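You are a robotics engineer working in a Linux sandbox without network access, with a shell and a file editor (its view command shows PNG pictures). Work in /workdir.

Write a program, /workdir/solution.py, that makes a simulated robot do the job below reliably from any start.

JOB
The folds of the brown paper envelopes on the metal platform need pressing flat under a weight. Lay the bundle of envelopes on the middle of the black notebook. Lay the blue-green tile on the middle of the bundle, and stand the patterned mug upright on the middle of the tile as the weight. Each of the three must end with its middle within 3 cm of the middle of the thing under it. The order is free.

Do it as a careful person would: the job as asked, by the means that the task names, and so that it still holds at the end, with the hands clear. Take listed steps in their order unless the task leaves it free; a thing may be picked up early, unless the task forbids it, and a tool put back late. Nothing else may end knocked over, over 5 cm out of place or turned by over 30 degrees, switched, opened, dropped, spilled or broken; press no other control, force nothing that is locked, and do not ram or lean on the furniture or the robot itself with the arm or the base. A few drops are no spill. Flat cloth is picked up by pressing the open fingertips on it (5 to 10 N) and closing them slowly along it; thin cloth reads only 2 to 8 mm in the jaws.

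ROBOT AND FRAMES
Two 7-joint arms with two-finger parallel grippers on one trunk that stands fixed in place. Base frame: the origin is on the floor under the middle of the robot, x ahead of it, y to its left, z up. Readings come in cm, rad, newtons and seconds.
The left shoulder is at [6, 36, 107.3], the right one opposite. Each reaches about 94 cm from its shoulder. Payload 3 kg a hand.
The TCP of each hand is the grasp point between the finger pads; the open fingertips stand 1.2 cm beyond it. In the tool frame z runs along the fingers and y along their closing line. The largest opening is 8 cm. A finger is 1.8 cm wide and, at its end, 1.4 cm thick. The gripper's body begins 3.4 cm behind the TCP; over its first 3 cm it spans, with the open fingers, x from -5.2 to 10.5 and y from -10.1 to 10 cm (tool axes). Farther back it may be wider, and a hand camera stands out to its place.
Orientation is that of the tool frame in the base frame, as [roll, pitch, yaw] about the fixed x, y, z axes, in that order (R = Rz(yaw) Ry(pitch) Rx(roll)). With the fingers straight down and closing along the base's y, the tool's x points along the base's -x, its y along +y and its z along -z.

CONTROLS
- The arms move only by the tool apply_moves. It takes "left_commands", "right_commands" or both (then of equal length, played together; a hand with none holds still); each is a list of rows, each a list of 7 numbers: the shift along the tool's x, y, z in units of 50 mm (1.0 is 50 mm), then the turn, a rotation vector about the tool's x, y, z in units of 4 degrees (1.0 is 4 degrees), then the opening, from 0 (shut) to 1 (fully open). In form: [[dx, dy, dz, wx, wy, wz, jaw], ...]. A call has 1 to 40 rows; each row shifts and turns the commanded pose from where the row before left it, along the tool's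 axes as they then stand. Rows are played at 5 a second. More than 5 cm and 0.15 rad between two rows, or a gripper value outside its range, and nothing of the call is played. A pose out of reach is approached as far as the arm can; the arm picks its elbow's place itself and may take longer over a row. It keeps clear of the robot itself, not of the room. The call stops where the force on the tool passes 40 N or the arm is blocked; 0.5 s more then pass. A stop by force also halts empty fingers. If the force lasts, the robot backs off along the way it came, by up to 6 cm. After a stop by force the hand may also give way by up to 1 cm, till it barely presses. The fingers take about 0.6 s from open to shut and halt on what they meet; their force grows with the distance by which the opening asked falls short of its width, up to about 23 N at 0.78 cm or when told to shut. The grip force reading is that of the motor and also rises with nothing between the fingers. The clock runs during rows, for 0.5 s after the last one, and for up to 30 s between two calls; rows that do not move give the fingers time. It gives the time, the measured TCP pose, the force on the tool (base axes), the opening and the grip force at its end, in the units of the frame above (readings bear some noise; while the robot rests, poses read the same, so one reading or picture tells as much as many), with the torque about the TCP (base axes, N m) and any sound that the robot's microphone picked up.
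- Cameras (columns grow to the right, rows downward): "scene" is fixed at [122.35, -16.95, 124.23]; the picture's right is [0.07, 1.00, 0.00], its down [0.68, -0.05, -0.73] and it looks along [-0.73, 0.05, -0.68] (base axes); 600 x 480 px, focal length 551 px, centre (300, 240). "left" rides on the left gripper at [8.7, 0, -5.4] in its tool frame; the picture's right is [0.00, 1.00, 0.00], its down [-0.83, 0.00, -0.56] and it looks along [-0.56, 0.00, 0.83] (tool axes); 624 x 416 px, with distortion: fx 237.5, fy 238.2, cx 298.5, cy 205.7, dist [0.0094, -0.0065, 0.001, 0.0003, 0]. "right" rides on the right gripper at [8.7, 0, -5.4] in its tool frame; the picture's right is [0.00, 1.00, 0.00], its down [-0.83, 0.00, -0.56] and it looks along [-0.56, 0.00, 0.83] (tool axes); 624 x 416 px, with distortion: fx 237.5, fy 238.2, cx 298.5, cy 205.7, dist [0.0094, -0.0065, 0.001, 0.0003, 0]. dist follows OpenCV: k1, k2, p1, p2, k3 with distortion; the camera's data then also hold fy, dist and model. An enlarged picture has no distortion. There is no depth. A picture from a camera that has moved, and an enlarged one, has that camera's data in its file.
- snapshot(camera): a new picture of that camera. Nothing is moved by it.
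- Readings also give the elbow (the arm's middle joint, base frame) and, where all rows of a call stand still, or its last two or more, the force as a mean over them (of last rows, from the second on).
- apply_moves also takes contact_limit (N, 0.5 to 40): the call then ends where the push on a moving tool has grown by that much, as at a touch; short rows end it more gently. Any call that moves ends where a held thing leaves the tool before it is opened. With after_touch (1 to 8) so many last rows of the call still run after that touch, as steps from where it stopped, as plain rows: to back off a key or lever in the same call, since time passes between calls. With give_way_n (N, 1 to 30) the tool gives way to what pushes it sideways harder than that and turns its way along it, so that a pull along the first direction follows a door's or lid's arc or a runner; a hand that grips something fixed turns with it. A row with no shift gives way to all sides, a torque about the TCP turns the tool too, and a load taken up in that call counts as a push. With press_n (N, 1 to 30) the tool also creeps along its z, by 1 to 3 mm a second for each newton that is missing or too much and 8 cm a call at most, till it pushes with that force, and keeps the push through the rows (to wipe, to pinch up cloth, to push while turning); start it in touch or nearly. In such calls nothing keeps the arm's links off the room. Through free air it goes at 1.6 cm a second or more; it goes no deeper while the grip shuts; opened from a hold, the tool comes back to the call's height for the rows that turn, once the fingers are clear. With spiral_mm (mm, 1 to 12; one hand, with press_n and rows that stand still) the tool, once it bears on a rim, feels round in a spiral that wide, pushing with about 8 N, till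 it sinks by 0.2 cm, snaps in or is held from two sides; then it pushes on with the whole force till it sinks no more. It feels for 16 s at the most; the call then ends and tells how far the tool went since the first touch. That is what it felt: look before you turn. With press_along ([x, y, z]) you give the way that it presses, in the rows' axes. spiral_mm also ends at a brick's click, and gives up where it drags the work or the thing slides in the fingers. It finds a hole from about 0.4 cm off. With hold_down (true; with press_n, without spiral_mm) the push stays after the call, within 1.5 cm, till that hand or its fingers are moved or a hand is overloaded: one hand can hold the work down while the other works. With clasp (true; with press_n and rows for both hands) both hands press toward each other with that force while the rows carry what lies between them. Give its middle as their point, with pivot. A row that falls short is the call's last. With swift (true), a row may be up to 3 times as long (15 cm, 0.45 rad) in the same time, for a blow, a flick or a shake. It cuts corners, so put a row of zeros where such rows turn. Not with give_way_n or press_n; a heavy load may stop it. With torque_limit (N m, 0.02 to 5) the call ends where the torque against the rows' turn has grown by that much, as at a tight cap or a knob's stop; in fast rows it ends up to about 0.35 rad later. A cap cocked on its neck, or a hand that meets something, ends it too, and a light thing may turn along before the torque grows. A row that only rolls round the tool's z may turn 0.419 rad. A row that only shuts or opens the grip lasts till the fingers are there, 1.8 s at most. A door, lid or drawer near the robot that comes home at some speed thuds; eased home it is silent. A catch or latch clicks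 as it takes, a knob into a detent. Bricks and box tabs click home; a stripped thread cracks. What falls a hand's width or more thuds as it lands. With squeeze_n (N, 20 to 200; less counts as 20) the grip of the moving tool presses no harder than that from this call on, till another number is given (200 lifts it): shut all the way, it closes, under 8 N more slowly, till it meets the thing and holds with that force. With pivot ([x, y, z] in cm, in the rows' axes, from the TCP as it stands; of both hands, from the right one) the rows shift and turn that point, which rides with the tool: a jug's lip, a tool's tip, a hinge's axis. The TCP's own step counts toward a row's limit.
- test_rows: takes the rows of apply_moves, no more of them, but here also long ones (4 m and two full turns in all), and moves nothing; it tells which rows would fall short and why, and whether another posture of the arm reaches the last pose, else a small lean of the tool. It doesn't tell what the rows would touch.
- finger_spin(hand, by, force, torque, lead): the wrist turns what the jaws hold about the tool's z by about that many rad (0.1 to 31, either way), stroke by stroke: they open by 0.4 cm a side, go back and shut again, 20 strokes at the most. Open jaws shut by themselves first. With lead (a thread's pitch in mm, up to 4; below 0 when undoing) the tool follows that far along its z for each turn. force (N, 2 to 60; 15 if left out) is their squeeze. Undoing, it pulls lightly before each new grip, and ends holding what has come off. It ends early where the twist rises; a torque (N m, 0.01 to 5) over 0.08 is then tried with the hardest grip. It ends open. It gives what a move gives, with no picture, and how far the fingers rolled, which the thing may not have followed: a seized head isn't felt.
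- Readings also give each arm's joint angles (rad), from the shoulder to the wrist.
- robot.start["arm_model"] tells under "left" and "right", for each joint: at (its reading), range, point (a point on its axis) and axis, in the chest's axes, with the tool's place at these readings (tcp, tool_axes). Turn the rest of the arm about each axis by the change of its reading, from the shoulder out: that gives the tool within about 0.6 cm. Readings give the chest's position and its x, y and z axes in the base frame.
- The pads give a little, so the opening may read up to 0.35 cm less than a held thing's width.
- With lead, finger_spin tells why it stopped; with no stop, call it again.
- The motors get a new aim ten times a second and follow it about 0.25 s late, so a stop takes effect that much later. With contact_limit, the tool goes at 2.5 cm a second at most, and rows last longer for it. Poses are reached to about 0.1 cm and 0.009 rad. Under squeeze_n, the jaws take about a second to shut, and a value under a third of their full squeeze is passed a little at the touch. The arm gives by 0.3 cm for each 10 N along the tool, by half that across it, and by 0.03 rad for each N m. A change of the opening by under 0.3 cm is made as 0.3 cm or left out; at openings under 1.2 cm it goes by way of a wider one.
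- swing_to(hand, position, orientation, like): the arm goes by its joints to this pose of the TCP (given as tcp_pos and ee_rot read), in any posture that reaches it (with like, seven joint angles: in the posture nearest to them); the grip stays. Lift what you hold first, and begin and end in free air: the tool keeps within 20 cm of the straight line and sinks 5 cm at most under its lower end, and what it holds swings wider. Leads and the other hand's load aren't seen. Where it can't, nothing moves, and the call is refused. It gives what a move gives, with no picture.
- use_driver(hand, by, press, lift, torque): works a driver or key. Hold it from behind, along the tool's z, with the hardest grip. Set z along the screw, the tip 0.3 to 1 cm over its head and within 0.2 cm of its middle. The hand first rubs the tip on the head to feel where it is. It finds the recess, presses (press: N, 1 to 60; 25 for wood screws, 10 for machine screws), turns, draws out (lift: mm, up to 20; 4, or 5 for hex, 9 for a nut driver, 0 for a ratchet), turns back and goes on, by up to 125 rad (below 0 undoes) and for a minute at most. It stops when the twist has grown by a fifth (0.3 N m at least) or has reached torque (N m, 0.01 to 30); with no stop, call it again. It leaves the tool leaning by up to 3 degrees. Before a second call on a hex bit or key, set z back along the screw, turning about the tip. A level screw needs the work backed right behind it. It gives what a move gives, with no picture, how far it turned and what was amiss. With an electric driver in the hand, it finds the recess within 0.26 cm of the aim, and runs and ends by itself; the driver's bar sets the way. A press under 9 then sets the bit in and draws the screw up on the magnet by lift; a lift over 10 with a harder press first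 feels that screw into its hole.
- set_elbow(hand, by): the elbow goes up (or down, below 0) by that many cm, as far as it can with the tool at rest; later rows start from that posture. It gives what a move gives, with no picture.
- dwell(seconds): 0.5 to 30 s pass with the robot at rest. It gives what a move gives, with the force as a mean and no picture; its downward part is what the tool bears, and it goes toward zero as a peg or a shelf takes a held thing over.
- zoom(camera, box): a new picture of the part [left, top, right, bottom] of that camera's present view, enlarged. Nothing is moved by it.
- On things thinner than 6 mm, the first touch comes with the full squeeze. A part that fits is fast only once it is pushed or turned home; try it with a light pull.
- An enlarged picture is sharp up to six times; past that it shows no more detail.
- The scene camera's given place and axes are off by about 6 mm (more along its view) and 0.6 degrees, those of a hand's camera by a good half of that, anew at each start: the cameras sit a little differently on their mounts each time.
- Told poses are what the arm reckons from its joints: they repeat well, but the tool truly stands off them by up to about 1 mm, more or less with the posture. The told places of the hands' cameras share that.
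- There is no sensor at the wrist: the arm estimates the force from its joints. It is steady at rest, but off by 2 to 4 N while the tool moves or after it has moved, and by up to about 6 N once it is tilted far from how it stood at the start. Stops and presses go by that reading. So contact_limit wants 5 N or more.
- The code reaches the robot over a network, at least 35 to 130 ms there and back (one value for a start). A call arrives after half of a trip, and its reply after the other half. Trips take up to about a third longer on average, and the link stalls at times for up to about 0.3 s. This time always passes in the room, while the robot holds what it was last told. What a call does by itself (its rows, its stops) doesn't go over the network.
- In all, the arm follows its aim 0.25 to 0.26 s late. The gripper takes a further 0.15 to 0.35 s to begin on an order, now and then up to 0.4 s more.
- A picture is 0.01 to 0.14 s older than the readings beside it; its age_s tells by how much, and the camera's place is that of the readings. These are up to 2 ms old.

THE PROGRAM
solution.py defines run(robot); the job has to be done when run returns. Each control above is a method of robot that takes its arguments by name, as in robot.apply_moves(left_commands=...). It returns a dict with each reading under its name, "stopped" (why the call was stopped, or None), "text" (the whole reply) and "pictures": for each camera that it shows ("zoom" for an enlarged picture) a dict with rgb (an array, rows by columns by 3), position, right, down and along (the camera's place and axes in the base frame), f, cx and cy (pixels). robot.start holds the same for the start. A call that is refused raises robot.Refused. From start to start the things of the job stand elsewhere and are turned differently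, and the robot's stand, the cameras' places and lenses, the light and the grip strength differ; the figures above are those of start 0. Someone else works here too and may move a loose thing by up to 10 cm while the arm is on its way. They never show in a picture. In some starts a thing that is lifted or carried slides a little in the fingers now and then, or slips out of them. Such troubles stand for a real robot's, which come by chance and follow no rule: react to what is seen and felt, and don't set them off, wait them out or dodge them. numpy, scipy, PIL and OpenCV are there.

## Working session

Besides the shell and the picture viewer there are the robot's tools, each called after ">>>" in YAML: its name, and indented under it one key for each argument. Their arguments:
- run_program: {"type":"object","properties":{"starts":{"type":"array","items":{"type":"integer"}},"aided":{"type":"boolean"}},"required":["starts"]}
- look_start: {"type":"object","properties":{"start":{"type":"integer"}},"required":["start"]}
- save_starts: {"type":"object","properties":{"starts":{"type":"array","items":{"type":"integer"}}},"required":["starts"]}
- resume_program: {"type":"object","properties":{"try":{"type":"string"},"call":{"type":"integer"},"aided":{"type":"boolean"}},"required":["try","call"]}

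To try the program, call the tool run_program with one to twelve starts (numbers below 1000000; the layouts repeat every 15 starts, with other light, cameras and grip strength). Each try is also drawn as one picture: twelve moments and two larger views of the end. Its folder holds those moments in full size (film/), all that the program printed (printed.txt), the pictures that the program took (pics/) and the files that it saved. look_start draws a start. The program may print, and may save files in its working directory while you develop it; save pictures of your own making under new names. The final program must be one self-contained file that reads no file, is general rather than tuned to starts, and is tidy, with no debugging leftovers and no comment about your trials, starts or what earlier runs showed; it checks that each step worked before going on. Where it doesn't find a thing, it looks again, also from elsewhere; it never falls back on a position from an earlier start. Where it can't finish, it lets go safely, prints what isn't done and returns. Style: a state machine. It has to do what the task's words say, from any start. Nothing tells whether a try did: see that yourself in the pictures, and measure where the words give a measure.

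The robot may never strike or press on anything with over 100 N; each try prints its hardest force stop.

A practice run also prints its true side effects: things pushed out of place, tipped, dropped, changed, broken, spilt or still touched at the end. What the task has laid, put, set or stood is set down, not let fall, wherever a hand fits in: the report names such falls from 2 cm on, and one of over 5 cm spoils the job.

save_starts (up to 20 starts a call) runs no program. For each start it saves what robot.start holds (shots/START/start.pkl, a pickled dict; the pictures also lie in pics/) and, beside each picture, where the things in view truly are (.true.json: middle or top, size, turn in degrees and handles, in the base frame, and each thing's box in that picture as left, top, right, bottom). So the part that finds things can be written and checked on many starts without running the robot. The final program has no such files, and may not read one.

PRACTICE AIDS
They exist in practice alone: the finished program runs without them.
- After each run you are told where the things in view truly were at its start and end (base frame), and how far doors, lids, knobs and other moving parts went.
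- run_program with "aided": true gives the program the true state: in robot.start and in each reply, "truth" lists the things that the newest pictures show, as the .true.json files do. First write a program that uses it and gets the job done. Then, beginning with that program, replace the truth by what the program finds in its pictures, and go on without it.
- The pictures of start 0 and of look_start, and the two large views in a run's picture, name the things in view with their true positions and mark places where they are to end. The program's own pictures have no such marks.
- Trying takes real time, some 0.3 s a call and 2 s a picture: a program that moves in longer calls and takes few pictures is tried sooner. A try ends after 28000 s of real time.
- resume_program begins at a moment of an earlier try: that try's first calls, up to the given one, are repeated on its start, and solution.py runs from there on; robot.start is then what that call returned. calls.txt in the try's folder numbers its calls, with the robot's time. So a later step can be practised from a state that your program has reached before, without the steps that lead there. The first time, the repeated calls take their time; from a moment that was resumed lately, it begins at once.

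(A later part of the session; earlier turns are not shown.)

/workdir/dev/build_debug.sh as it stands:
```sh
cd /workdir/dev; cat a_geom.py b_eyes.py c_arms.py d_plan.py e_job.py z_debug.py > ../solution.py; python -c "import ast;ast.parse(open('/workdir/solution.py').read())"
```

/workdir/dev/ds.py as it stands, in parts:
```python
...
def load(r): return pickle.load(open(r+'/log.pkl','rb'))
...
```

>>> run_program:
  starts: [1002,1003,1004,1005,1006,1007,1008,1009,1010,1011,1012,1013]

```text
start 1002: the program ran to its end; ended at 210 s after 151 calls; force stops 0; side effects: none; picture: runs/029_start1002/film.png
truly, at the start (base frame, cm): bundle of envelopes middle [61.5, -12.8, 57.5], turned 45.0 degrees; notebook middle [50.1, 4.9, 57.5], turned 45.0 degrees; glazed tile middle [74.3, -26.9, 57.2], turned 45.0 degrees; patterned mug middle [36.4, 17.4, 62.1], turned 127.0 degrees
truly, at the end (base frame, cm): bundle of envelopes middle [50.4, 5.0, 58.8], turned 44.0 degrees; notebook middle [50.1, 4.9, 57.5], turned 45.0 degrees; glazed tile middle [50.4, 5.0, 59.9], turned 44.0 degrees; patterned mug middle [49.8, 5.7, 65.6], turned 124.0 degrees
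Done; offsets in cm: bundle 0.4, tile 0.2, mug 1.0

start 1003: the program ran to its end; ended at 200 s after 163 calls; force stops 0; side effects: none; picture: runs/029_start1003/film.png
truly, at the start (base frame, cm): bundle of envelopes middle [58.0, -11.1, 57.5], turned 45.0 degrees; notebook middle [45.3, 16.9, 57.5], turned -60.0 degrees; glazed tile middle [67.0, -23.5, 57.2], turned 45.0 degrees; patterned mug middle [25.8, 23.2, 62.1], turned 127.0 degrees
truly, at the end (base frame, cm): bundle of envelopes middle [45.0, 17.0, 58.8], turned 40.0 degrees; notebook middle [45.3, 16.9, 57.5], turned -60.0 degrees; glazed tile middle [45.2, 16.7, 59.9], turned 40.0 degrees; patterned mug middle [44.7, 17.2, 65.6], turned 122.0 degrees
Done; offsets in cm: bundle 0.6, tile 0.6, mug 1.1

start 1004: the program ran to its end; ended at 212 s after 160 calls; force stops 0; side effects: none; picture: runs/029_start1004/film.png
truly, at the start (base frame, cm): bundle of envelopes middle [62.2, -5.4, 57.5], turned 45.0 degrees; notebook middle [44.2, 4.9, 57.5], turned 144.0 degrees; glazed tile middle [67.1, -23.9, 57.2], turned 45.0 degrees; patterned mug middle [30.4, 15.8, 62.1], turned 127.0 degrees
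truly, at the end (base frame, cm): bundle of envelopes middle [43.8, 5.1, 58.8], turned 32.0 degrees; notebook middle [44.2, 4.9, 57.5], turned 144.0 degrees; glazed tile middle [43.3, 5.0, 59.9], turned 13.0 degrees; patterned mug middle [42.5, 5.6, 65.6], turned 125.0 degrees
Done; offsets in cm: bundle 0.3, tile 0.6, mug 1.1

start 1005: the program ran to its end; ended at 259 s after 197 calls; force stops 0; side effects: none; picture: runs/029_start1005/film.png
truly, at the start (base frame, cm): bundle of envelopes middle [64.3, -8.5, 57.5], turned 45.0 degrees; notebook middle [53.7, 8.4, 57.5], turned 45.0 degrees; glazed tile middle [78.7, -24.9, 57.2], turned 45.0 degrees; patterned mug middle [40.2, 21.9, 62.1], turned 127.0 degrees
truly, at the end (base frame, cm): bundle of envelopes middle [53.7, 8.4, 58.8], turned 34.0 degrees; notebook middle [53.7, 8.5, 57.5], turned 45.0 degrees; glazed tile middle [53.8, 8.0, 59.9], turned 33.0 degrees; patterned mug middle [52.9, 8.7, 65.6], turned 123.0 degrees
Done; offsets in cm: bundle 0.2, tile 0.5, mug 1.3

start 1006: the program ran to its end; ended at 237 s after 177 calls; force stops 0; side effects: none; picture: runs/029_start1006/film.png
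truly, at the start (base frame, cm): bundle of envelopes middle [56.9, -7.7, 57.5], turned 45.0 degrees; notebook middle [46.6, 8.4, 57.5], turned 45.0 degrees; glazed tile middle [74.0, -24.7, 57.2], turned 45.0 degrees; patterned mug middle [35.9, 23.9, 62.1], turned 127.0 degrees; hop-up platform middle [51.6, -1.4, 28.4], turned -60.0 degrees
truly, at the end (base frame, cm): bundle of envelopes middle [46.2, 8.5, 58.8], turned 25.0 degrees; notebook middle [46.6, 8.5, 57.5], turned 45.0 degrees; glazed tile middle [45.9, 8.7, 59.9], turned 33.0 degrees; patterned mug middle [44.9, 9.5, 65.6], turned 125.0 degrees
Done; offsets in cm: bundle 0.3, tile 0.5, mug 1.3

start 1007: the program ran to its end; ended at 291 s after 229 calls; force stops 0; side effects: none; picture: runs/029_start1007/film.png
truly, at the start (base frame, cm): bundle of envelopes middle [61.1, -15.5, 57.5], turned 45.0 degrees; notebook middle [50.1, 4.9, 57.5], turned 45.0 degrees; glazed tile middle [70.8, -27.2, 57.2], turned 45.0 degrees; patterned mug middle [39.8, 19.8, 62.1], turned 127.0 degrees
truly, at the end (base frame, cm): bundle of envelopes middle [50.2, 4.8, 58.8], turned 34.0 degrees; notebook middle [50.1, 4.9, 57.5], turned 45.0 degrees; glazed tile middle [50.3, 4.7, 59.9], turned 34.0 degrees; patterned mug middle [49.7, 5.5, 65.6], turned 126.0 degrees
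Done; offsets in cm: bundle 0.2, tile 0.3, mug 1.2

start 1008: the program ran to its end; ended at 252 s after 190 calls; force stops 0; side effects: none; picture: runs/029_start1008/film.png
truly, at the start (base frame, cm): bundle of envelopes middle [62.6, -5.4, 57.5], turned 45.0 degrees; notebook middle [49.4, 9.9, 57.5], turned 57.0 degrees; glazed tile middle [75.2, -21.9, 57.2], turned 45.0 degrees; patterned mug middle [31.1, 23.7, 62.1], turned 127.0 degrees
truly, at the end (base frame, cm): bundle of envelopes middle [49.6, 10.0, 58.8], turned 45.0 degrees; notebook middle [49.4, 9.9, 57.5], turned 57.0 degrees; glazed tile middle [49.3, 10.3, 59.9], turned 45.0 degrees; patterned mug middle [48.3, 11.3, 65.6], turned 138.0 degrees
Done; offsets in cm: bundle 0.2, tile 0.2, mug 1.4

start 1009: the program ran to its end; ended at 198 s after 153 calls; force stops 0; side effects: none; picture: runs/029_start1009/film.png
truly, at the start (base frame, cm): bundle of envelopes middle [60.2, -8.2, 57.5], turned 45.0 degrees; notebook middle [43.9, 4.2, 57.5], turned -134.0 degrees; glazed tile middle [69.3, -25.5, 57.2], turned 45.0 degrees; patterned mug middle [31.8, 19.2, 62.1], turned 127.0 degrees
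truly, at the end (base frame, cm): bundle of envelopes middle [43.5, 4.0, 58.8], turned 25.0 degrees; notebook middle [43.9, 4.2, 57.5], turned -134.0 degrees; glazed tile middle [43.5, 3.9, 59.9], turned 24.0 degrees; patterned mug middle [42.8, 4.4, 65.6], turned 132.0 degrees
Done; offsets in cm: bundle 0.4, tile 0.3, mug 1.1

start 1010: the program ran to its end; ended at 195 s after 151 calls; force stops 0; side effects: none; picture: runs/029_start1010/film.png
truly, at the start (base frame, cm): bundle of envelopes middle [62.4, -12.2, 57.5], turned 45.0 degrees; notebook middle [46.6, 8.5, 57.5], turned 45.0 degrees; glazed tile middle [71.8, -21.0, 57.2], turned 45.0 degrees; patterned mug middle [34.5, 22.4, 62.1], turned 127.0 degrees; hop-up platform middle [51.6, -1.4, 28.4], turned -59.0 degrees
truly, at the end (base frame, cm): bundle of envelopes middle [46.8, 8.9, 58.8], turned 24.0 degrees; notebook middle [46.6, 8.5, 57.5], turned 45.0 degrees; glazed tile middle [47.0, 9.2, 59.9], turned 4.0 degrees; patterned mug middle [46.6, 10.0, 65.6], turned 126.0 degrees
Done; offsets in cm: bundle 0.5, tile 0.5, mug 1.0

start 1011: the program ran to its end; ended at 223 s after 166 calls; force stops 0; side effects: none; picture: runs/029_start1011/film.png
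truly, at the start (base frame, cm): bundle of envelopes middle [63.0, -9.4, 57.5], turned 45.0 degrees; notebook middle [49.8, 2.7, 57.5], turned 42.0 degrees; glazed tile middle [75.7, -24.2, 57.2], turned 45.0 degrees; patterned mug middle [34.8, 17.9, 62.1], turned 127.0 degrees
truly, at the end (base frame, cm): bundle of envelopes middle [49.6, 3.0, 58.8], turned 42.0 degrees; notebook middle [49.8, 2.8, 57.5], turned 42.0 degrees; glazed tile middle [49.2, 3.0, 59.9], turned 42.0 degrees; patterned mug middle [48.2, 3.7, 65.6], turned 134.0 degrees
Done; offsets in cm: bundle 0.4, tile 0.7, mug 1.2

start 1012: the program ran to its end; ended at 242 s after 197 calls; force stops 0; side effects: none; picture: runs/029_start1012/film.png
truly, at the start (base frame, cm): bundle of envelopes middle [57.7, -9.3, 57.5], turned 45.0 degrees; notebook middle [46.6, 8.5, 57.5], turned 45.0 degrees; glazed tile middle [66.9, -20.3, 57.2], turned 45.0 degrees; patterned mug middle [27.5, 19.0, 62.1], turned 127.0 degrees
truly, at the end (base frame, cm): bundle of envelopes middle [46.9, 8.1, 58.8], turned 43.0 degrees; notebook middle [46.6, 8.5, 57.5], turned 45.0 degrees; glazed tile middle [47.0, 8.0, 59.9], turned 43.0 degrees; patterned mug middle [46.4, 8.8, 65.6], turned 124.0 degrees
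Done; offsets in cm: bundle 0.4, tile 0.2, mug 1.1

start 1013: the program ran to its end; ended at 232 s after 181 calls; force stops 0; side effects: none; picture: runs/029_start1013/film.png
truly, at the start (base frame, cm): bundle of envelopes middle [61.0, -7.2, 57.5], turned 45.0 degrees; notebook middle [43.2, 2.2, 57.5], turned -142.0 degrees; glazed tile middle [73.3, -23.7, 57.2], turned 45.0 degrees; patterned mug middle [38.0, 25.2, 62.1], turned 127.0 degrees
truly, at the end (base frame, cm): bundle of envelopes middle [42.9, 2.6, 58.8], turned 17.0 degrees; notebook middle [43.2, 2.2, 57.5], turned -142.0 degrees; glazed tile middle [42.8, 2.9, 59.9], turned 15.0 degrees; patterned mug middle [42.3, 3.7, 65.6], turned 125.0 degrees
Done; offsets in cm: bundle 0.7, tile 0.3, mug 1.0
```

>>> run_program:
  starts: [1014,1015,1016,73021,148577,290344,385216,467893,552110,639458,804732,977654]

```text
start 1014: the program ran to its end; ended at 228 s after 175 calls; force stops 1, the hardest at 40 N; side effects: none; picture: runs/030_start1014/film.png
truly, at the start (base frame, cm): bundle of envelopes middle [60.5, -8.2, 57.5], turned 45.0 degrees; notebook middle [44.9, 4.4, 57.5], turned 165.0 degrees; glazed tile middle [70.4, -23.1, 57.2], turned 45.0 degrees; patterned mug middle [29.2, 18.2, 62.1], turned 127.0 degrees
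truly, at the end (base frame, cm): bundle of envelopes middle [44.5, 4.5, 58.8], turned 45.0 degrees; notebook middle [44.9, 4.4, 57.5], turned 165.0 degrees; glazed tile middle [44.5, 4.4, 59.9], turned 45.0 degrees; patterned mug middle [43.8, 5.2, 65.6], turned 133.0 degrees
Done; offsets in cm: bundle 0.1, tile 0.2, mug 1.5

start 1015: the program ran to its end; ended at 223 s after 171 calls; force stops 0; side effects: none; picture: runs/030_start1015/film.png
truly, at the start (base frame, cm): bundle of envelopes middle [63.0, -6.9, 57.5], turned 45.0 degrees; notebook middle [48.8, 12.6, 57.5], turned -27.0 degrees; glazed tile middle [71.0, -27.5, 57.2], turned 45.0 degrees; patterned mug middle [32.9, 23.1, 62.1], turned 127.0 degrees
truly, at the end (base frame, cm): bundle of envelopes middle [49.0, 12.7, 58.8], turned 43.0 degrees; notebook middle [48.8, 12.7, 57.5], turned -27.0 degrees; glazed tile middle [48.8, 12.6, 59.9], turned 53.0 degrees; patterned mug middle [48.0, 13.3, 65.6], turned 128.0 degrees
Done; offsets in cm: bundle 0.2, tile 0.2, mug 1.0

start 1016: the program ran to its end; ended at 195 s after 152 calls; force stops 0; side effects: none; picture: runs/030_start1016/film.png
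truly, at the start (base frame, cm): bundle of envelopes middle [58.5, 4.2, 57.5], turned 45.0 degrees; notebook middle [48.5, 19.3, 57.5], turned -48.0 degrees; glazed tile middle [70.7, -14.0, 57.2], turned 45.0 degrees; patterned mug middle [28.5, 23.8, 62.1], turned 127.0 degrees
truly, at the end (base frame, cm): bundle of envelopes middle [48.3, 19.3, 58.8], turned 40.0 degrees; notebook middle [48.5, 19.2, 57.5], turned -48.0 degrees; glazed tile middle [48.2, 19.0, 59.9], turned 41.0 degrees; patterned mug middle [47.5, 19.6, 65.6], turned 123.0 degrees
Done; offsets in cm: bundle 0.1, tile 0.1, mug 1.0

start 73021: the program ran to its end; ended at 328 s after 255 calls; force stops 0; side effects: none; picture: runs/030_start73021/film.png
truly, at the start (base frame, cm): bundle of envelopes middle [56.9, -7.6, 57.5], turned 45.0 degrees; notebook middle [46.6, 8.5, 57.5], turned 45.0 degrees; glazed tile middle [74.0, -24.7, 57.2], turned 45.0 degrees; patterned mug middle [35.9, 24.0, 62.1], turned 127.0 degrees
truly, at the end (base frame, cm): bundle of envelopes middle [46.5, 8.7, 58.8], turned 24.0 degrees; notebook middle [46.6, 8.5, 57.5], turned 45.0 degrees; glazed tile middle [46.2, 9.0, 59.9], turned 33.0 degrees; patterned mug middle [45.4, 10.3, 65.6], turned 122.0 degrees
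Done; offsets in cm: bundle 0.2, tile 0.4, mug 1.6

start 148577: the program ran to its end; ended at 189 s after 156 calls; force stops 0; side effects: none; picture: runs/030_start148577/film.png
truly, at the start (base frame, cm): bundle of envelopes middle [61.1, -15.5, 57.5], turned 45.0 degrees; notebook middle [50.1, 4.9, 57.5], turned 45.0 degrees; glazed tile middle [70.8, -27.2, 57.2], turned 45.0 degrees; patterned mug middle [39.8, 19.8, 62.1], turned 127.0 degrees
truly, at the end (base frame, cm): bundle of envelopes middle [50.1, 5.0, 58.8], turned 24.0 degrees; notebook middle [50.1, 4.9, 57.5], turned 45.0 degrees; glazed tile middle [50.3, 4.8, 59.9], turned 3.0 degrees; patterned mug middle [49.6, 5.6, 65.6], turned 126.0 degrees
Done; offsets in cm: bundle 0.1, tile 0.2, mug 1.3

start 290344: the program ran to its end; ended at 232 s after 178 calls; force stops 0; side effects: none; picture: runs/030_start290344/film.png
truly, at the start (base frame, cm): bundle of envelopes middle [60.2, -8.2, 57.5], turned 45.0 degrees; notebook middle [43.9, 4.2, 57.5], turned -134.0 degrees; glazed tile middle [69.3, -25.6, 57.2], turned 45.0 degrees; patterned mug middle [31.9, 19.2, 62.1], turned 127.0 degrees
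truly, at the end (base frame, cm): bundle of envelopes middle [43.5, 4.5, 58.8], turned 35.0 degrees; notebook middle [43.9, 4.3, 57.5], turned -134.0 degrees; glazed tile middle [43.5, 4.5, 59.9], turned 35.0 degrees; patterned mug middle [42.6, 5.2, 65.6], turned 133.0 degrees
Done; offsets in cm: bundle 0.3, tile 0.1, mug 1.1

start 385216: the program ran to its end; ended at 279 s after 223 calls; force stops 0; side effects: none; picture: runs/030_start385216/film.png
truly, at the start (base frame, cm): bundle of envelopes middle [56.9, -7.6, 57.5], turned 45.0 degrees; notebook middle [46.6, 8.5, 57.5], turned 45.0 degrees; glazed tile middle [74.0, -24.7, 57.2], turned 45.0 degrees; patterned mug middle [35.9, 24.0, 62.1], turned 127.0 degrees
truly, at the end (base frame, cm): bundle of envelopes middle [46.5, 8.1, 58.8], turned 25.0 degrees; notebook middle [46.6, 8.5, 57.5], turned 45.0 degrees; glazed tile middle [46.4, 7.8, 59.9], turned 24.0 degrees; patterned mug middle [44.3, 7.5, 65.6], turned 135.0 degrees
Done; offsets in cm: bundle 0.3, tile 0.4, mug 2.1

start 467893: the program ran to its end; ended at 285 s after 209 calls; force stops 0; side effects: none; picture: runs/030_start467893/film.png
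truly, at the start (base frame, cm): bundle of envelopes middle [58.0, -11.1, 57.5], turned 45.0 degrees; notebook middle [45.3, 16.9, 57.5], turned -60.0 degrees; glazed tile middle [67.0, -23.5, 57.2], turned 45.0 degrees; patterned mug middle [25.8, 23.2, 62.1], turned 127.0 degrees
truly, at the end (base frame, cm): bundle of envelopes middle [45.3, 16.9, 58.8], turned 49.0 degrees; notebook middle [45.3, 17.0, 57.5], turned -60.0 degrees; glazed tile middle [45.0, 16.9, 59.9], turned 48.0 degrees; patterned mug middle [44.4, 17.7, 65.6], turned 130.0 degrees
Done; offsets in cm: bundle 0.6, tile 0.1, mug 1.2

start 552110: the program ran to its end; ended at 243 s after 197 calls; force stops 0; side effects: none; picture: runs/030_start552110/film.png
truly, at the start (base frame, cm): bundle of envelopes middle [62.4, -12.3, 57.5], turned 45.0 degrees; notebook middle [46.6, 8.5, 57.5], turned 45.0 degrees; glazed tile middle [71.8, -21.0, 57.2], turned 45.0 degrees; patterned mug middle [34.5, 22.4, 62.1], turned 127.0 degrees
truly, at the end (base frame, cm): bundle of envelopes middle [46.5, 8.5, 58.8], turned 34.0 degrees; notebook middle [46.6, 8.5, 57.5], turned 45.0 degrees; glazed tile middle [46.4, 8.4, 59.9], turned 34.0 degrees; patterned mug middle [45.7, 9.1, 65.6], turned 129.0 degrees
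Done; offsets in cm: bundle 0.1, tile 0.2, mug 1.1

start 639458: the program ran to its end; ended at 196 s after 152 calls; force stops 0; side effects: none; picture: runs/030_start639458/film.png
truly, at the start (base frame, cm): bundle of envelopes middle [61.0, -7.2, 57.5], turned 45.0 degrees; notebook middle [43.2, 2.2, 57.5], turned -142.0 degrees; glazed tile middle [73.3, -23.7, 57.2], turned 45.0 degrees; patterned mug middle [38.0, 25.2, 62.1], turned 127.0 degrees
truly, at the end (base frame, cm): bundle of envelopes middle [42.8, 2.3, 58.8], turned 17.0 degrees; notebook middle [43.2, 2.2, 57.5], turned -142.0 degrees; glazed tile middle [43.0, 2.4, 59.9], turned 16.0 degrees; patterned mug middle [42.3, 3.2, 65.6], turned 128.0 degrees
Done; offsets in cm: bundle 0.5, tile 0.0, mug 1.0

start 804732: the program ran to its end; ended at 195 s after 149 calls; force stops 0; side effects: none; picture: runs/030_start804732/film.png
truly, at the start (base frame, cm): bundle of envelopes middle [61.5, -12.8, 57.5], turned 45.0 degrees; notebook middle [50.1, 4.9, 57.5], turned 45.0 degrees; glazed tile middle [74.3, -26.9, 57.2], turned 45.0 degrees; patterned mug middle [36.4, 17.4, 62.1], turned 127.0 degrees
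truly, at the end (base frame, cm): bundle of envelopes middle [50.1, 4.4, 58.8], turned 44.0 degrees; notebook middle [50.1, 4.9, 57.5], turned 45.0 degrees; glazed tile middle [50.0, 4.3, 59.9], turned 43.0 degrees; patterned mug middle [49.3, 4.9, 65.6], turned 131.0 degrees
Done; offsets in cm: bundle 0.4, tile 0.2, mug 1.2

start 977654: the program ran to its end; ended at 231 s after 184 calls; force stops 0; side effects: none; picture: runs/030_start977654/film.png
truly, at the start (base frame, cm): bundle of envelopes middle [62.2, -5.4, 57.5], turned 45.0 degrees; notebook middle [44.2, 4.9, 57.5], turned 144.0 degrees; glazed tile middle [67.1, -23.9, 57.2], turned 45.0 degrees; patterned mug middle [30.4, 15.8, 62.1], turned 127.0 degrees
truly, at the end (base frame, cm): bundle of envelopes middle [44.0, 5.2, 58.8], turned 41.0 degrees; notebook middle [44.2, 4.9, 57.5], turned 144.0 degrees; glazed tile middle [44.6, 4.4, 59.9], turned 19.0 degrees; patterned mug middle [42.9, 5.8, 65.6], turned 136.0 degrees
Done; offsets in cm: bundle 0.3, tile 1.2, mug 2.3
```

```bash
cd /workdir/runs/030_start1014; ls; head -3 calls.txt; grep -v snapshot calls.txt | awk '{printf "%s:%s ",$1,$2}'; echo; cat > /workdir/dev/cams.py <<'E'
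import json,glob,sys,numpy as np
for f in sorted(glob.glob(sys.argv[1]+'/pics/*.json')):
    d=json.load(open(f)); print(f.split('/')[-1][:-5],np.round(d['position']).astype(int).tolist(),end='; ')
E
python /workdir/dev/cams.py .
```

```text
calls.txt
film
film.png
pics
printed.txt
solution.py
1 2.4 s apply_moves
2 4.9 s apply_moves
3 5.9 s apply_moves
1:2.4 2:4.9 3:5.9 6:8.6 7:9.5 10:10.5 13:12.9 16:18.4 17:20.3 20:23.2 21:24.1 22:29.0 23:30.1 24:31.5 25:33.0 26:37.9 29:41.7 30:47.3 33:53.1 34:57.5 37:60.2 40:61.8 43:63.5 44:64.9 45:66.3 46:70.6 49:75.8 52:78.1 55:79.7 58:80.8 61:82.4 62:83.1 63:86.8 64:87.5 65:88.9 66:90.0 67:91.8 70:94.2 73:96.5 76:98.9 79:101.3 80:104.2 81:105.6 82:106.8 83:108.1 84:109.7 85:114.0 88:120.0 89:122.2 92:124.5 95:126.0 98:127.1 101:128.6 102:129.4 103:132.6 104:133.4 105:135.3 106:137.7 109:140.6 112:143.5 115:146.5 118:149.4 119:152.8 120:154.5 121:155.7 122:157.0 123:158.4 124:163.2 127:167.2 128:173.0 131:174.0 134:175.4 137:176.6 140:178.0 141:178.8 142:184.8 143:186.9 145:189.5 149:191.5 153:193.5 157:195.5 161:197.5 163:201.0 164:202.8 165:203.9 166:205.5 167:206.5 168:212.2 171:216.1 172:221.6 175:227.6 
000_left [55, 18, 90]; 000_right [55, -29, 88]; 000_scene [15, -58, 130]; 005_left [40, 20, 107]; 006_right [41, -20, 107]; 009_left [40, 20, 107]; 010_right [41, -20, 107]; 012_left [41, 20, 107]; 013_right [41, -20, 107]; 016_left [34, 10, 97]; 017_right [51, -19, 97]; 021_left [55, 54, 91]; 022_right [52, -34, 81]; 033_left [34, 10, 97]; 034_right [51, -19, 97]; 038_left [46, 28, 87]; 039_right [55, -54, 91]; 043_left [64, 13, 80]; 044_right [56, -30, 80]; 047_left [64, 13, 70]; 048_right [56, -30, 70]; 050_left [64, 14, 66]; 051_right [56, -30, 66]; 057_left [34, 10, 97]; 058_right [51, -19, 97]; 061_left [62, 5, 80]; 062_right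 [54, -38, 80]; 064_left [62, 5, 70]; 065_right [55, -38, 70]; 067_left [62, 5, 66]; 068_right [54, -38, 66]; 071_left [62, 5, 66]; 072_right [54, -38, 66]; 082_left [62, 4, 65]; 083_right [55, -37, 65]; 085_left [58, 10, 65]; 086_right [51, -32, 65]; 088_left [55, 15, 65]; 089_right [48, -27, 65]; 092_left [51, 20, 65]; 093_right [44, -21, 65]; 103_left [34, 10, 97]; 104_right [51, -19, 97]; 108_left [55, 54, 91]; 109_right [64, -29, 81]; 111_left [55, 54, 91]; 112_right [64, -29, 71]; 114_left [55, 54, 91]; 115_right [64, -29, 67]; 117_left [55, 54, 91]; 118_right [64, -29, 67]; 127_left [55, 54, 91]; 128_right [64, -29, 68]; 130_left [55, 54, 91]; 131_right [58, -22, 68]; 133_left [55, 54, 91]; 134_right [51, -16, 68]; 137_left [55, 54, 91]; 138_right [45, -9, 68]; 148_left [34, 10, 97]; 149_right [51, -19, 97]; 153_left [40, 18, 81]; 154_right [55, -54, 91]; 156_left [39, 18, 80]; 157_right [55, -54, 91]; 159_left [39, 18, 76]; 160_right [55, -54, 91]; 162_left [39, 18, 76]; 163_right [55, -54, 91]; 169_left [39, 18, 70]; 171_left [39, 18, 75]; 172_left [39, 18, 75]; 173_right [55, -54, 91]; 175_left [43, 15, 75]; 176_left [43, 15, 75]; 177_right [55, -54, 91]; 179_left [47, 12, 75]; 180_left [47, 12, 75]; 181_right [55, -54, 91]; 184_left [51, 8, 75]; 185_left [51, 8, 75]; 186_right [55, -54, 91]; 188_left [54, 5, 75]; 196_left [34, 10, 97]; 197_right [51, -19, 97]; 201_left [61, 15, 91]; 202_right [55, -54, 91]; 
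```

View /workdir/runs/030_start1014/film.png

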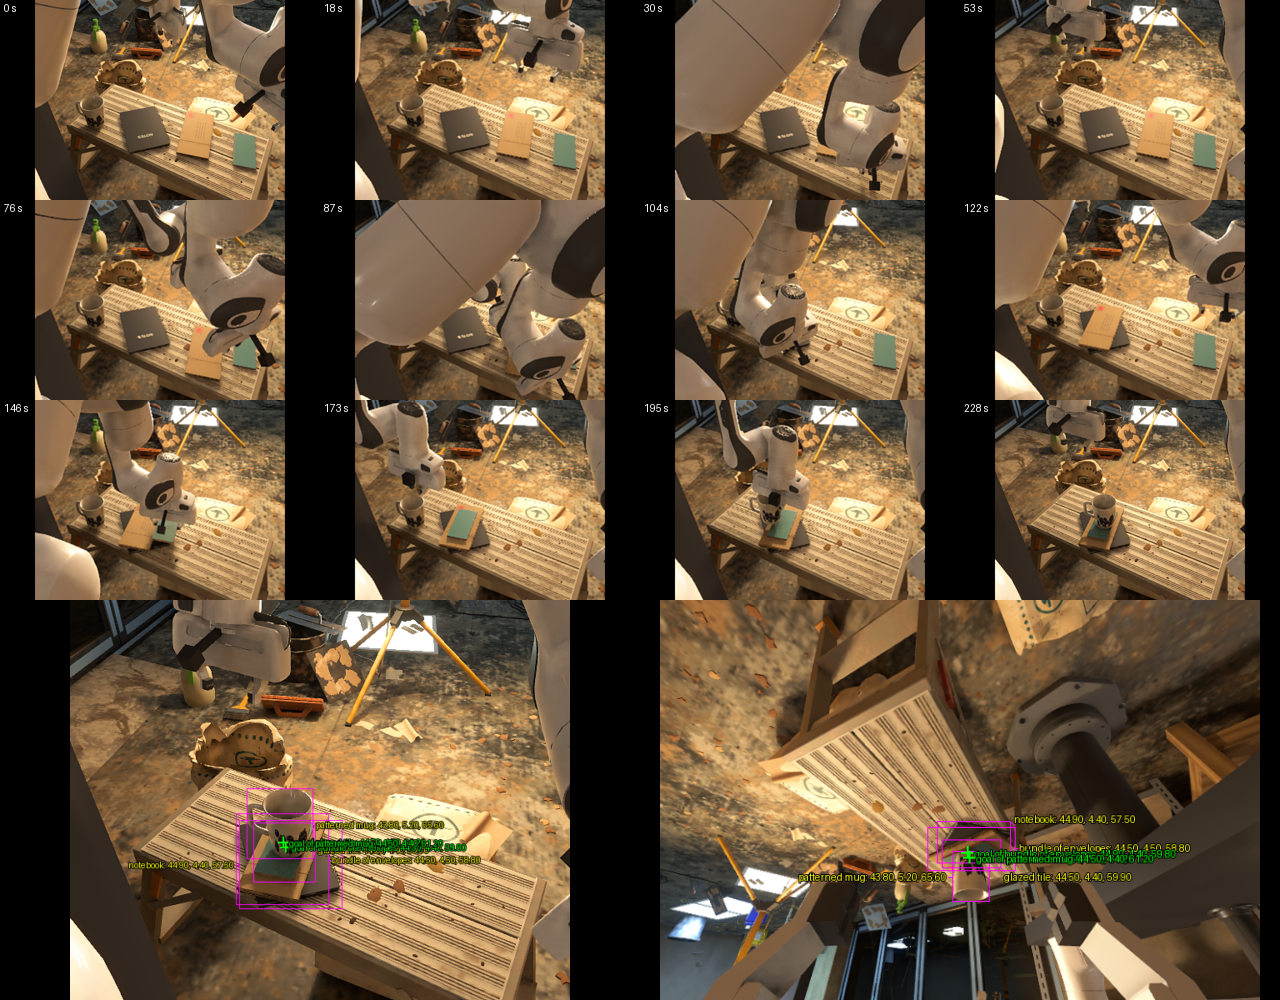

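```bash
cd /workdir/dev; sh build_debug.sh
```

```text
(no output)
```

>>> run_program:
  starts: [1014,977654,385216]
  aided: true

```text
start 1014: the program ran to its end; ended at 240 s after 193 calls; force stops 0; side effects: none; picture: runs/031_start1014/film.png
truly, at the start (base frame, cm): bundle of envelopes middle [60.5, -8.2, 57.5], turned 45.0 degrees; notebook middle [44.9, 4.4, 57.5], turned 165.0 degrees; glazed tile middle [70.4, -23.1, 57.2], turned 45.0 degrees; patterned mug middle [29.2, 18.2, 62.1], turned 127.0 degrees
truly, at the end (base frame, cm): bundle of envelopes middle [44.7, 13.7, 58.8], turned 54.0 degrees; notebook middle [45.1, 13.6, 57.5], turned 165.0 degrees; glazed tile middle [44.7, 13.7, 59.9], turned 35.0 degrees; patterned mug middle [44.2, 14.3, 65.6], turned 129.0 degrees
Done; offsets in cm: bundle 0.4, tile 0.2, mug 1.0

start 977654: the program ran to its end; ended at 222 s after 166 calls; force stops 0; side effects: none; picture: runs/031_start977654/film.png
truly, at the start (base frame, cm): bundle of envelopes middle [62.2, -5.4, 57.5], turned 45.0 degrees; notebook middle [44.2, 4.9, 57.5], turned 144.0 degrees; glazed tile middle [67.1, -23.9, 57.2], turned 45.0 degrees; patterned mug middle [30.4, 15.8, 62.1], turned 127.0 degrees
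truly, at the end (base frame, cm): bundle of envelopes middle [44.0, 5.1, 58.8], turned 41.0 degrees; notebook middle [44.2, 4.9, 57.5], turned 143.0 degrees; glazed tile middle [44.0, 5.2, 59.9], turned 12.0 degrees; patterned mug middle [43.3, 5.7, 65.6], turned 139.0 degrees
Done; offsets in cm: bundle 0.2, tile 0.1, mug 1.3

start 385216: the program ran to its end; ended at 225 s after 181 calls; force stops 0; side effects: none; picture: runs/031_start385216/film.png
truly, at the start (base frame, cm): bundle of envelopes middle [56.9, -7.6, 57.5], turned 45.0 degrees; notebook middle [46.6, 8.5, 57.5], turned 45.0 degrees; glazed tile middle [74.0, -24.7, 57.2], turned 45.0 degrees; patterned mug middle [35.9, 24.0, 62.1], turned 127.0 degrees
truly, at the end (base frame, cm): bundle of envelopes middle [46.5, 8.3, 58.8], turned 24.0 degrees; notebook middle [46.6, 8.5, 57.5], turned 45.0 degrees; glazed tile middle [46.3, 8.1, 59.9], turned 33.0 degrees; patterned mug middle [45.7, 8.6, 65.6], turned 124.0 degrees
Done; offsets in cm: bundle 0.2, tile 0.2, mug 1.0
```

```bash
cd /workdir; md5sum dev/final_v1.py runs/030_start1014/solution.py solution.py
cat > /workdir/solution.py <<'E'
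def run(robot):
    r = robot.start
    print('stopped:', r.get('stopped'))
    print(' | '.join(l for l in r['text'].split('\n') if not any(k in l for k in ('joint', 'elbow', 'chest', 'torque'))))
E
```

```text
2cc76a77e7dc2ac81af9bca073c93c95  dev/final_v1.py
2cc76a77e7dc2ac81af9bca073c93c95  runs/030_start1014/solution.py
cbdbb29e06ff5adcb7407428df4369ad  solution.py
```

>>> resume_program:
  try: "030_start1014"
  call: 22
  aided: true

```text
start 1014: the program ran to its end; ended at 29 s after 0 calls; force stops 0; side effects: hop up is still touched; picture: runs/032_start1014/film.png
truly, at the start (base frame, cm): bundle of envelopes middle [60.5, -8.2, 57.5], turned 45.0 degrees; notebook middle [44.9, 4.4, 57.5], turned 165.0 degrees; glazed tile middle [70.4, -23.1, 57.2], turned 45.0 degrees; patterned mug middle [29.2, 18.2, 62.1], turned 127.0 degrees
truly, at the end (base frame, cm): bundle of envelopes middle [60.5, -8.2, 57.5], turned 45.0 degrees; notebook middle [44.9, 4.4, 57.5], turned 165.0 degrees; glazed tile middle [70.4, -23.1, 57.2], turned 45.0 degrees; hop-up platform middle [51.6, -1.4, 28.4], turned -60.0 degrees
stopped: stopped in row 21 (right hand): the force on the tool changed by as much as was asked; the commanded pose now lies on the row's line, as far along as the tool got
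t: 29.0 | left_tcp_pos: [54.09, 43.96, 87.91] | left_ee_rot: [3.141, 0.255, 1.499] | left_ft_force: [1.4, -0.4, 1.1] | left_gripper_width: 8.0 | left_gripper_force: 0.1 | right_tcp_pos: [57.69, -27.41, 58.03] | right_ee_rot: [3.138, 0.001, -2.192] | right_ft_force: [-0.8, -0.5, -0.5] | right_gripper_width: 1.49 | right_gripper_force: 0.1 | stopped in row 21 (right hand): the force on the tool changed by as much as was asked; the commanded pose now lies on the row's line, as far along as the tool got
```

>>> resume_program:
  try: "030_start1014"
  call: 63
  aided: true

```text
start 1014: the program ran to its end; ended at 87 s after 0 calls; force stops 1, the hardest at 40 N; side effects: hop up is still touched; picture: runs/033_start1014/film.png
truly, at the start (base frame, cm): bundle of envelopes middle [60.5, -8.2, 57.5], turned 45.0 degrees; notebook middle [44.9, 4.4, 57.5], turned 165.0 degrees; glazed tile middle [70.4, -23.1, 57.2], turned 45.0 degrees; patterned mug middle [29.2, 18.2, 62.1], turned 127.0 degrees
truly, at the end (base frame, cm): bundle of envelopes middle [58.4, -16.4, 57.5], turned 45.0 degrees; notebook middle [44.9, 4.4, 57.5], turned 165.0 degrees; glazed tile middle [70.4, -23.1, 57.2], turned 45.0 degrees; patterned mug middle [29.2, 18.2, 62.1], turned 127.0 degrees; hop-up platform middle [51.6, -1.4, 28.4], turned -60.0 degrees
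stopped: stopped in row 16 (right hand): the force on the tool passed its limit at 40 N (the readings are from after the stop); the commanded pose is now the measured one
t: 86.8 | left_tcp_pos: [62.03, -4.1, 58.24] | left_ee_rot: [3.136, 0.142, 1.576] | left_ft_force: [1.2, -0.2, 0.8] | left_gripper_width: 3.04 | left_gripper_force: 0.1 | right_tcp_pos: [54.42, -29.05, 58.15] | right_ee_rot: [3.14, 0.143, -1.566] | right_ft_force: [-0.2, -0.3, -0.2] | right_gripper_width: 3.01 | right_gripper_force: 0.1 | stops so far: 1, the hardest at 40 N | stopped in row 16 (right hand): the force on the tool passed its limit at 40 N (the readings are from after the stop); the commanded pose is now the measured one
```

```bash
cd /workdir; cp dev/final_v1.py solution.py; md5sum solution.py; cat > dev/segs.py <<'E'
# steps of a run of the final build, told from where its hand cameras took pictures
import json,glob,sys,numpy as np
def segments(r):
    P=[(f,f.split('_')[-1][:-5],np.array(json.load(open(f))['position'])) for f in sorted(glob.glob(r+'/pics/*.json')) if 'scene' not in f]
    segs=[];cur=[];surv=[]
    for i,(f,h,p) in enumerate(P):
        if 94<p[2]<101 and h=='left' and i+1<len(P) and P[i+1][1]=='right' and 94<P[i+1][2][2]<101:
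            segs.append(cur);cur=[];surv.append((f,P[i+1][0]))
        elif not 94<p[2]<101: cur.append((h,p))
    return segs[1:],surv
def label(s):
    low={h:[p for k,p in s if k==h and p[2]<78] for h in('left','right')}
    n={h:len(v) for h,v in low.items()}
    if not any(n.values()): return '-'
    h=max(n,key=n.get); v=low[h]; way=np.hypot(*(v[-1]-v[min(2,len(v)-1)])[:2])
    return ('B' if all(n.values()) else 'M' if min(p[2] for p in v[:3])>73.5 else 'T')+'%d/%.0f'%(n[h],way)
if __name__=='__main__':
    for r in sorted(glob.glob('/workdir/runs/029_*')+glob.glob('/workdir/runs/030_*')):
        s,_=segments(r); print(r.split('/')[-1],' '.join(label(x) for x in s))
E
python dev/segs.py
python - <<'E'
import cv2,glob,numpy as np
R=sorted(glob.glob('/workdir/runs/029_*')+glob.glob('/workdir/runs/030_*')); T=[]
for r in R:
    im=cv2.resize(cv2.imread(sorted(glob.glob(r+'/film/*.png'))[-1]),(330,264),interpolation=cv2.INTER_AREA)
    cv2.putText(im,r.split('start')[1],(4,18),0,0.6,(0,255,255),2); T.append(im)
cv2.imwrite('/workdir/tmp/ends.png',np.vstack([np.hstack(T[i:i+6]) for i in range(0,24,6)]))
E
```

```text
2cc76a77e7dc2ac81af9bca073c93c95  solution.py
029_start1002 - B6/13 T8/32 T10/18
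029_start1003 - B8/23 T8/37 T12/19
029_start1004 - B7/12 T7/32 T10/16
029_start1005 - T2/0 T3/0 B7/17 T9/35 T12/19
029_start1006 - T3/0 B7/12 T8/36 T10/17
029_start1007 - B4/1 T3/0 B4/1 B6/12 T7/30 T10/17
029_start1008 - B3/0 B6/14 T8/33 T14/22
029_start1009 - B6/9 T7/32 T12/18
029_start1010 - B7/15 T7/34 T10/17
029_start1011 - - B6/11 T7/26 T12/20
029_start1012 - B2/0 B4/1 B6/12 T7/26 T12/22
029_start1013 - B6/7 T4/0 T7/29 T12/22
030_start1014 - B2/0 B7/18 T7/28 T12/20
030_start1015 - B1/0 B7/16 T8/36 T12/18
030_start1016 - B6/11 T7/30 T12/19
030_start148577 - B7/13 T7/33 T12/17
030_start290344 - B6/11 T7/31 T4/3 T10/18
030_start385216 - T3/0 B7/12 T5/9 T7/25 T16/18
030_start467893 - B2/0 B7/16 T3/0 T8/36 T14/20
030_start552110 - B2/0 B7/13 T3/0 T7/31 T12/17
030_start639458 - B6/7 T7/33 T12/22
030_start73021 - T2/0 B8/19 T3/0 T7/27 T4/2 T4/2 T10/17
030_start804732 - B6/13 T7/30 T10/18
030_start977654 - B7/15 T7/32 M1/0 T12/17
```

View /workdir/tmp/ends.png

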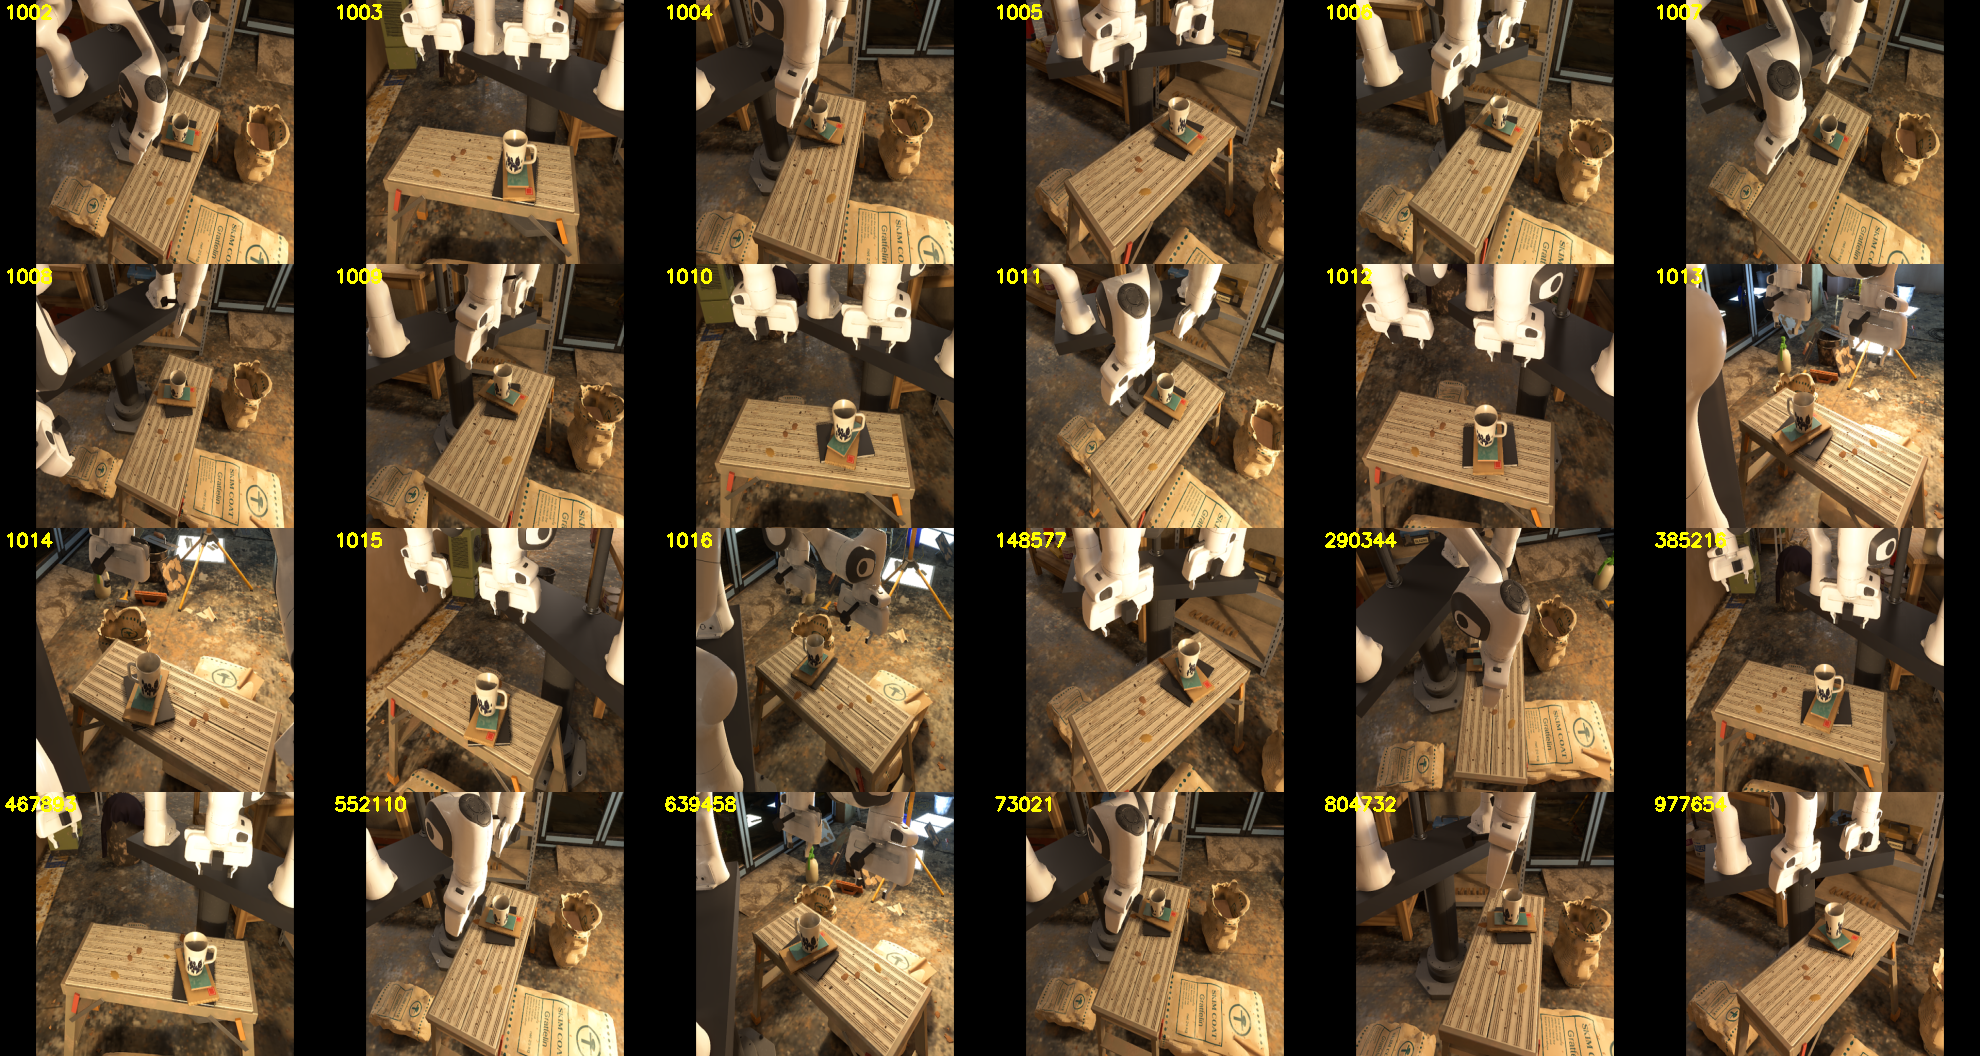

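```bash
cd /workdir && md5sum solution.py dev/final_v1.py && wc -l solution.py && python3 -m py_compile solution.py && echo compiled && grep -nE "open\(|pickle|np\.load|imread|imwrite|truth|\.json" solution.py; ls; ls dev; cat dev/segs.py
```

```text
2cc76a77e7dc2ac81af9bca073c93c95  solution.py
2cc76a77e7dc2ac81af9bca073c93c95  dev/final_v1.py
1443 solution.py
compiled
__pycache__
dev
m0.png
m1.png
pics
runs
shots
solution.py
start0
tmp
v.png
a_geom.py
b_aided.py
b_eyes.py
bak1
build_aided.sh
build_debug.sh
build_final.sh
build_inject.sh
c_arms.py
cams.py
d_plan.py
ds.py
e1.py
e2.py
e3.py
e4.py
e5.py
e6.py
e7.py
e8.py
e_job.py
ev0.py
ev1.py
ev2.py
ev3.py
ev4.py
ev5.py
ev6.py
ev7.py
ev8.py
ev9.py
evlib.py
final_v1.py
fk.py
lib0.py
mc.py
mc2.py
moves.py
pics.py
plan0.py
plan1.py
plan2.py
rep2.py
rep3.py
rep4.py
rep5.py
replay.py
segs.py
show.py
showh.py
slip0.py
slip1.py
summ.sh
tilt0.py
v1.py
v2.py
v3.py
v4.py
v5.py
vz.py
y_inject.py
z_debug.py
# steps of a run of the final build, told from where its hand cameras took pictures
import json,glob,sys,numpy as np
def segments(r):
    P=[(f,f.split('_')[-1][:-5],np.array(json.load(open(f))['position'])) for f in sorted(glob.glob(r+'/pics/*.json')) if 'scene' not in f]
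    segs=[];cur=[];surv=[]
    for i,(f,h,p) in enumerate(P):
        if 94<p[2]<101 and h=='left' and i+1<len(P) and P[i+1][1]=='right' and 94<P[i+1][2][2]<101:
            segs.append(cur);cur=[];surv.append((f,P[i+1][0]))
        elif not 94<p[2]<101: cur.append((h,p))
    return segs[1:],surv
def label(s):
    low={h:[p for k,p in s if k==h and p[2]<78] for h in('left','right')}
    n={h:len(v) for h,v in low.items()}
    if not any(n.values()): return '-'
    h=max(n,key=n.get); v=low[h]; way=np.hypot(*(v[-1]-v[min(2,len(v)-1)])[:2])
    return ('B' if all(n.values()) else 'M' if min(p[2] for p in v[:3])>73.5 else 'T')+'%d/%.0f'%(n[h],way)
if __name__=='__main__':
    for r in sorted(glob.glob('/workdir/runs/029_*')+glob.glob('/workdir/runs/030_*')):
        s,_=segments(r); print(r.split('/')[-1],' '.join(label(x) for x in s))
```

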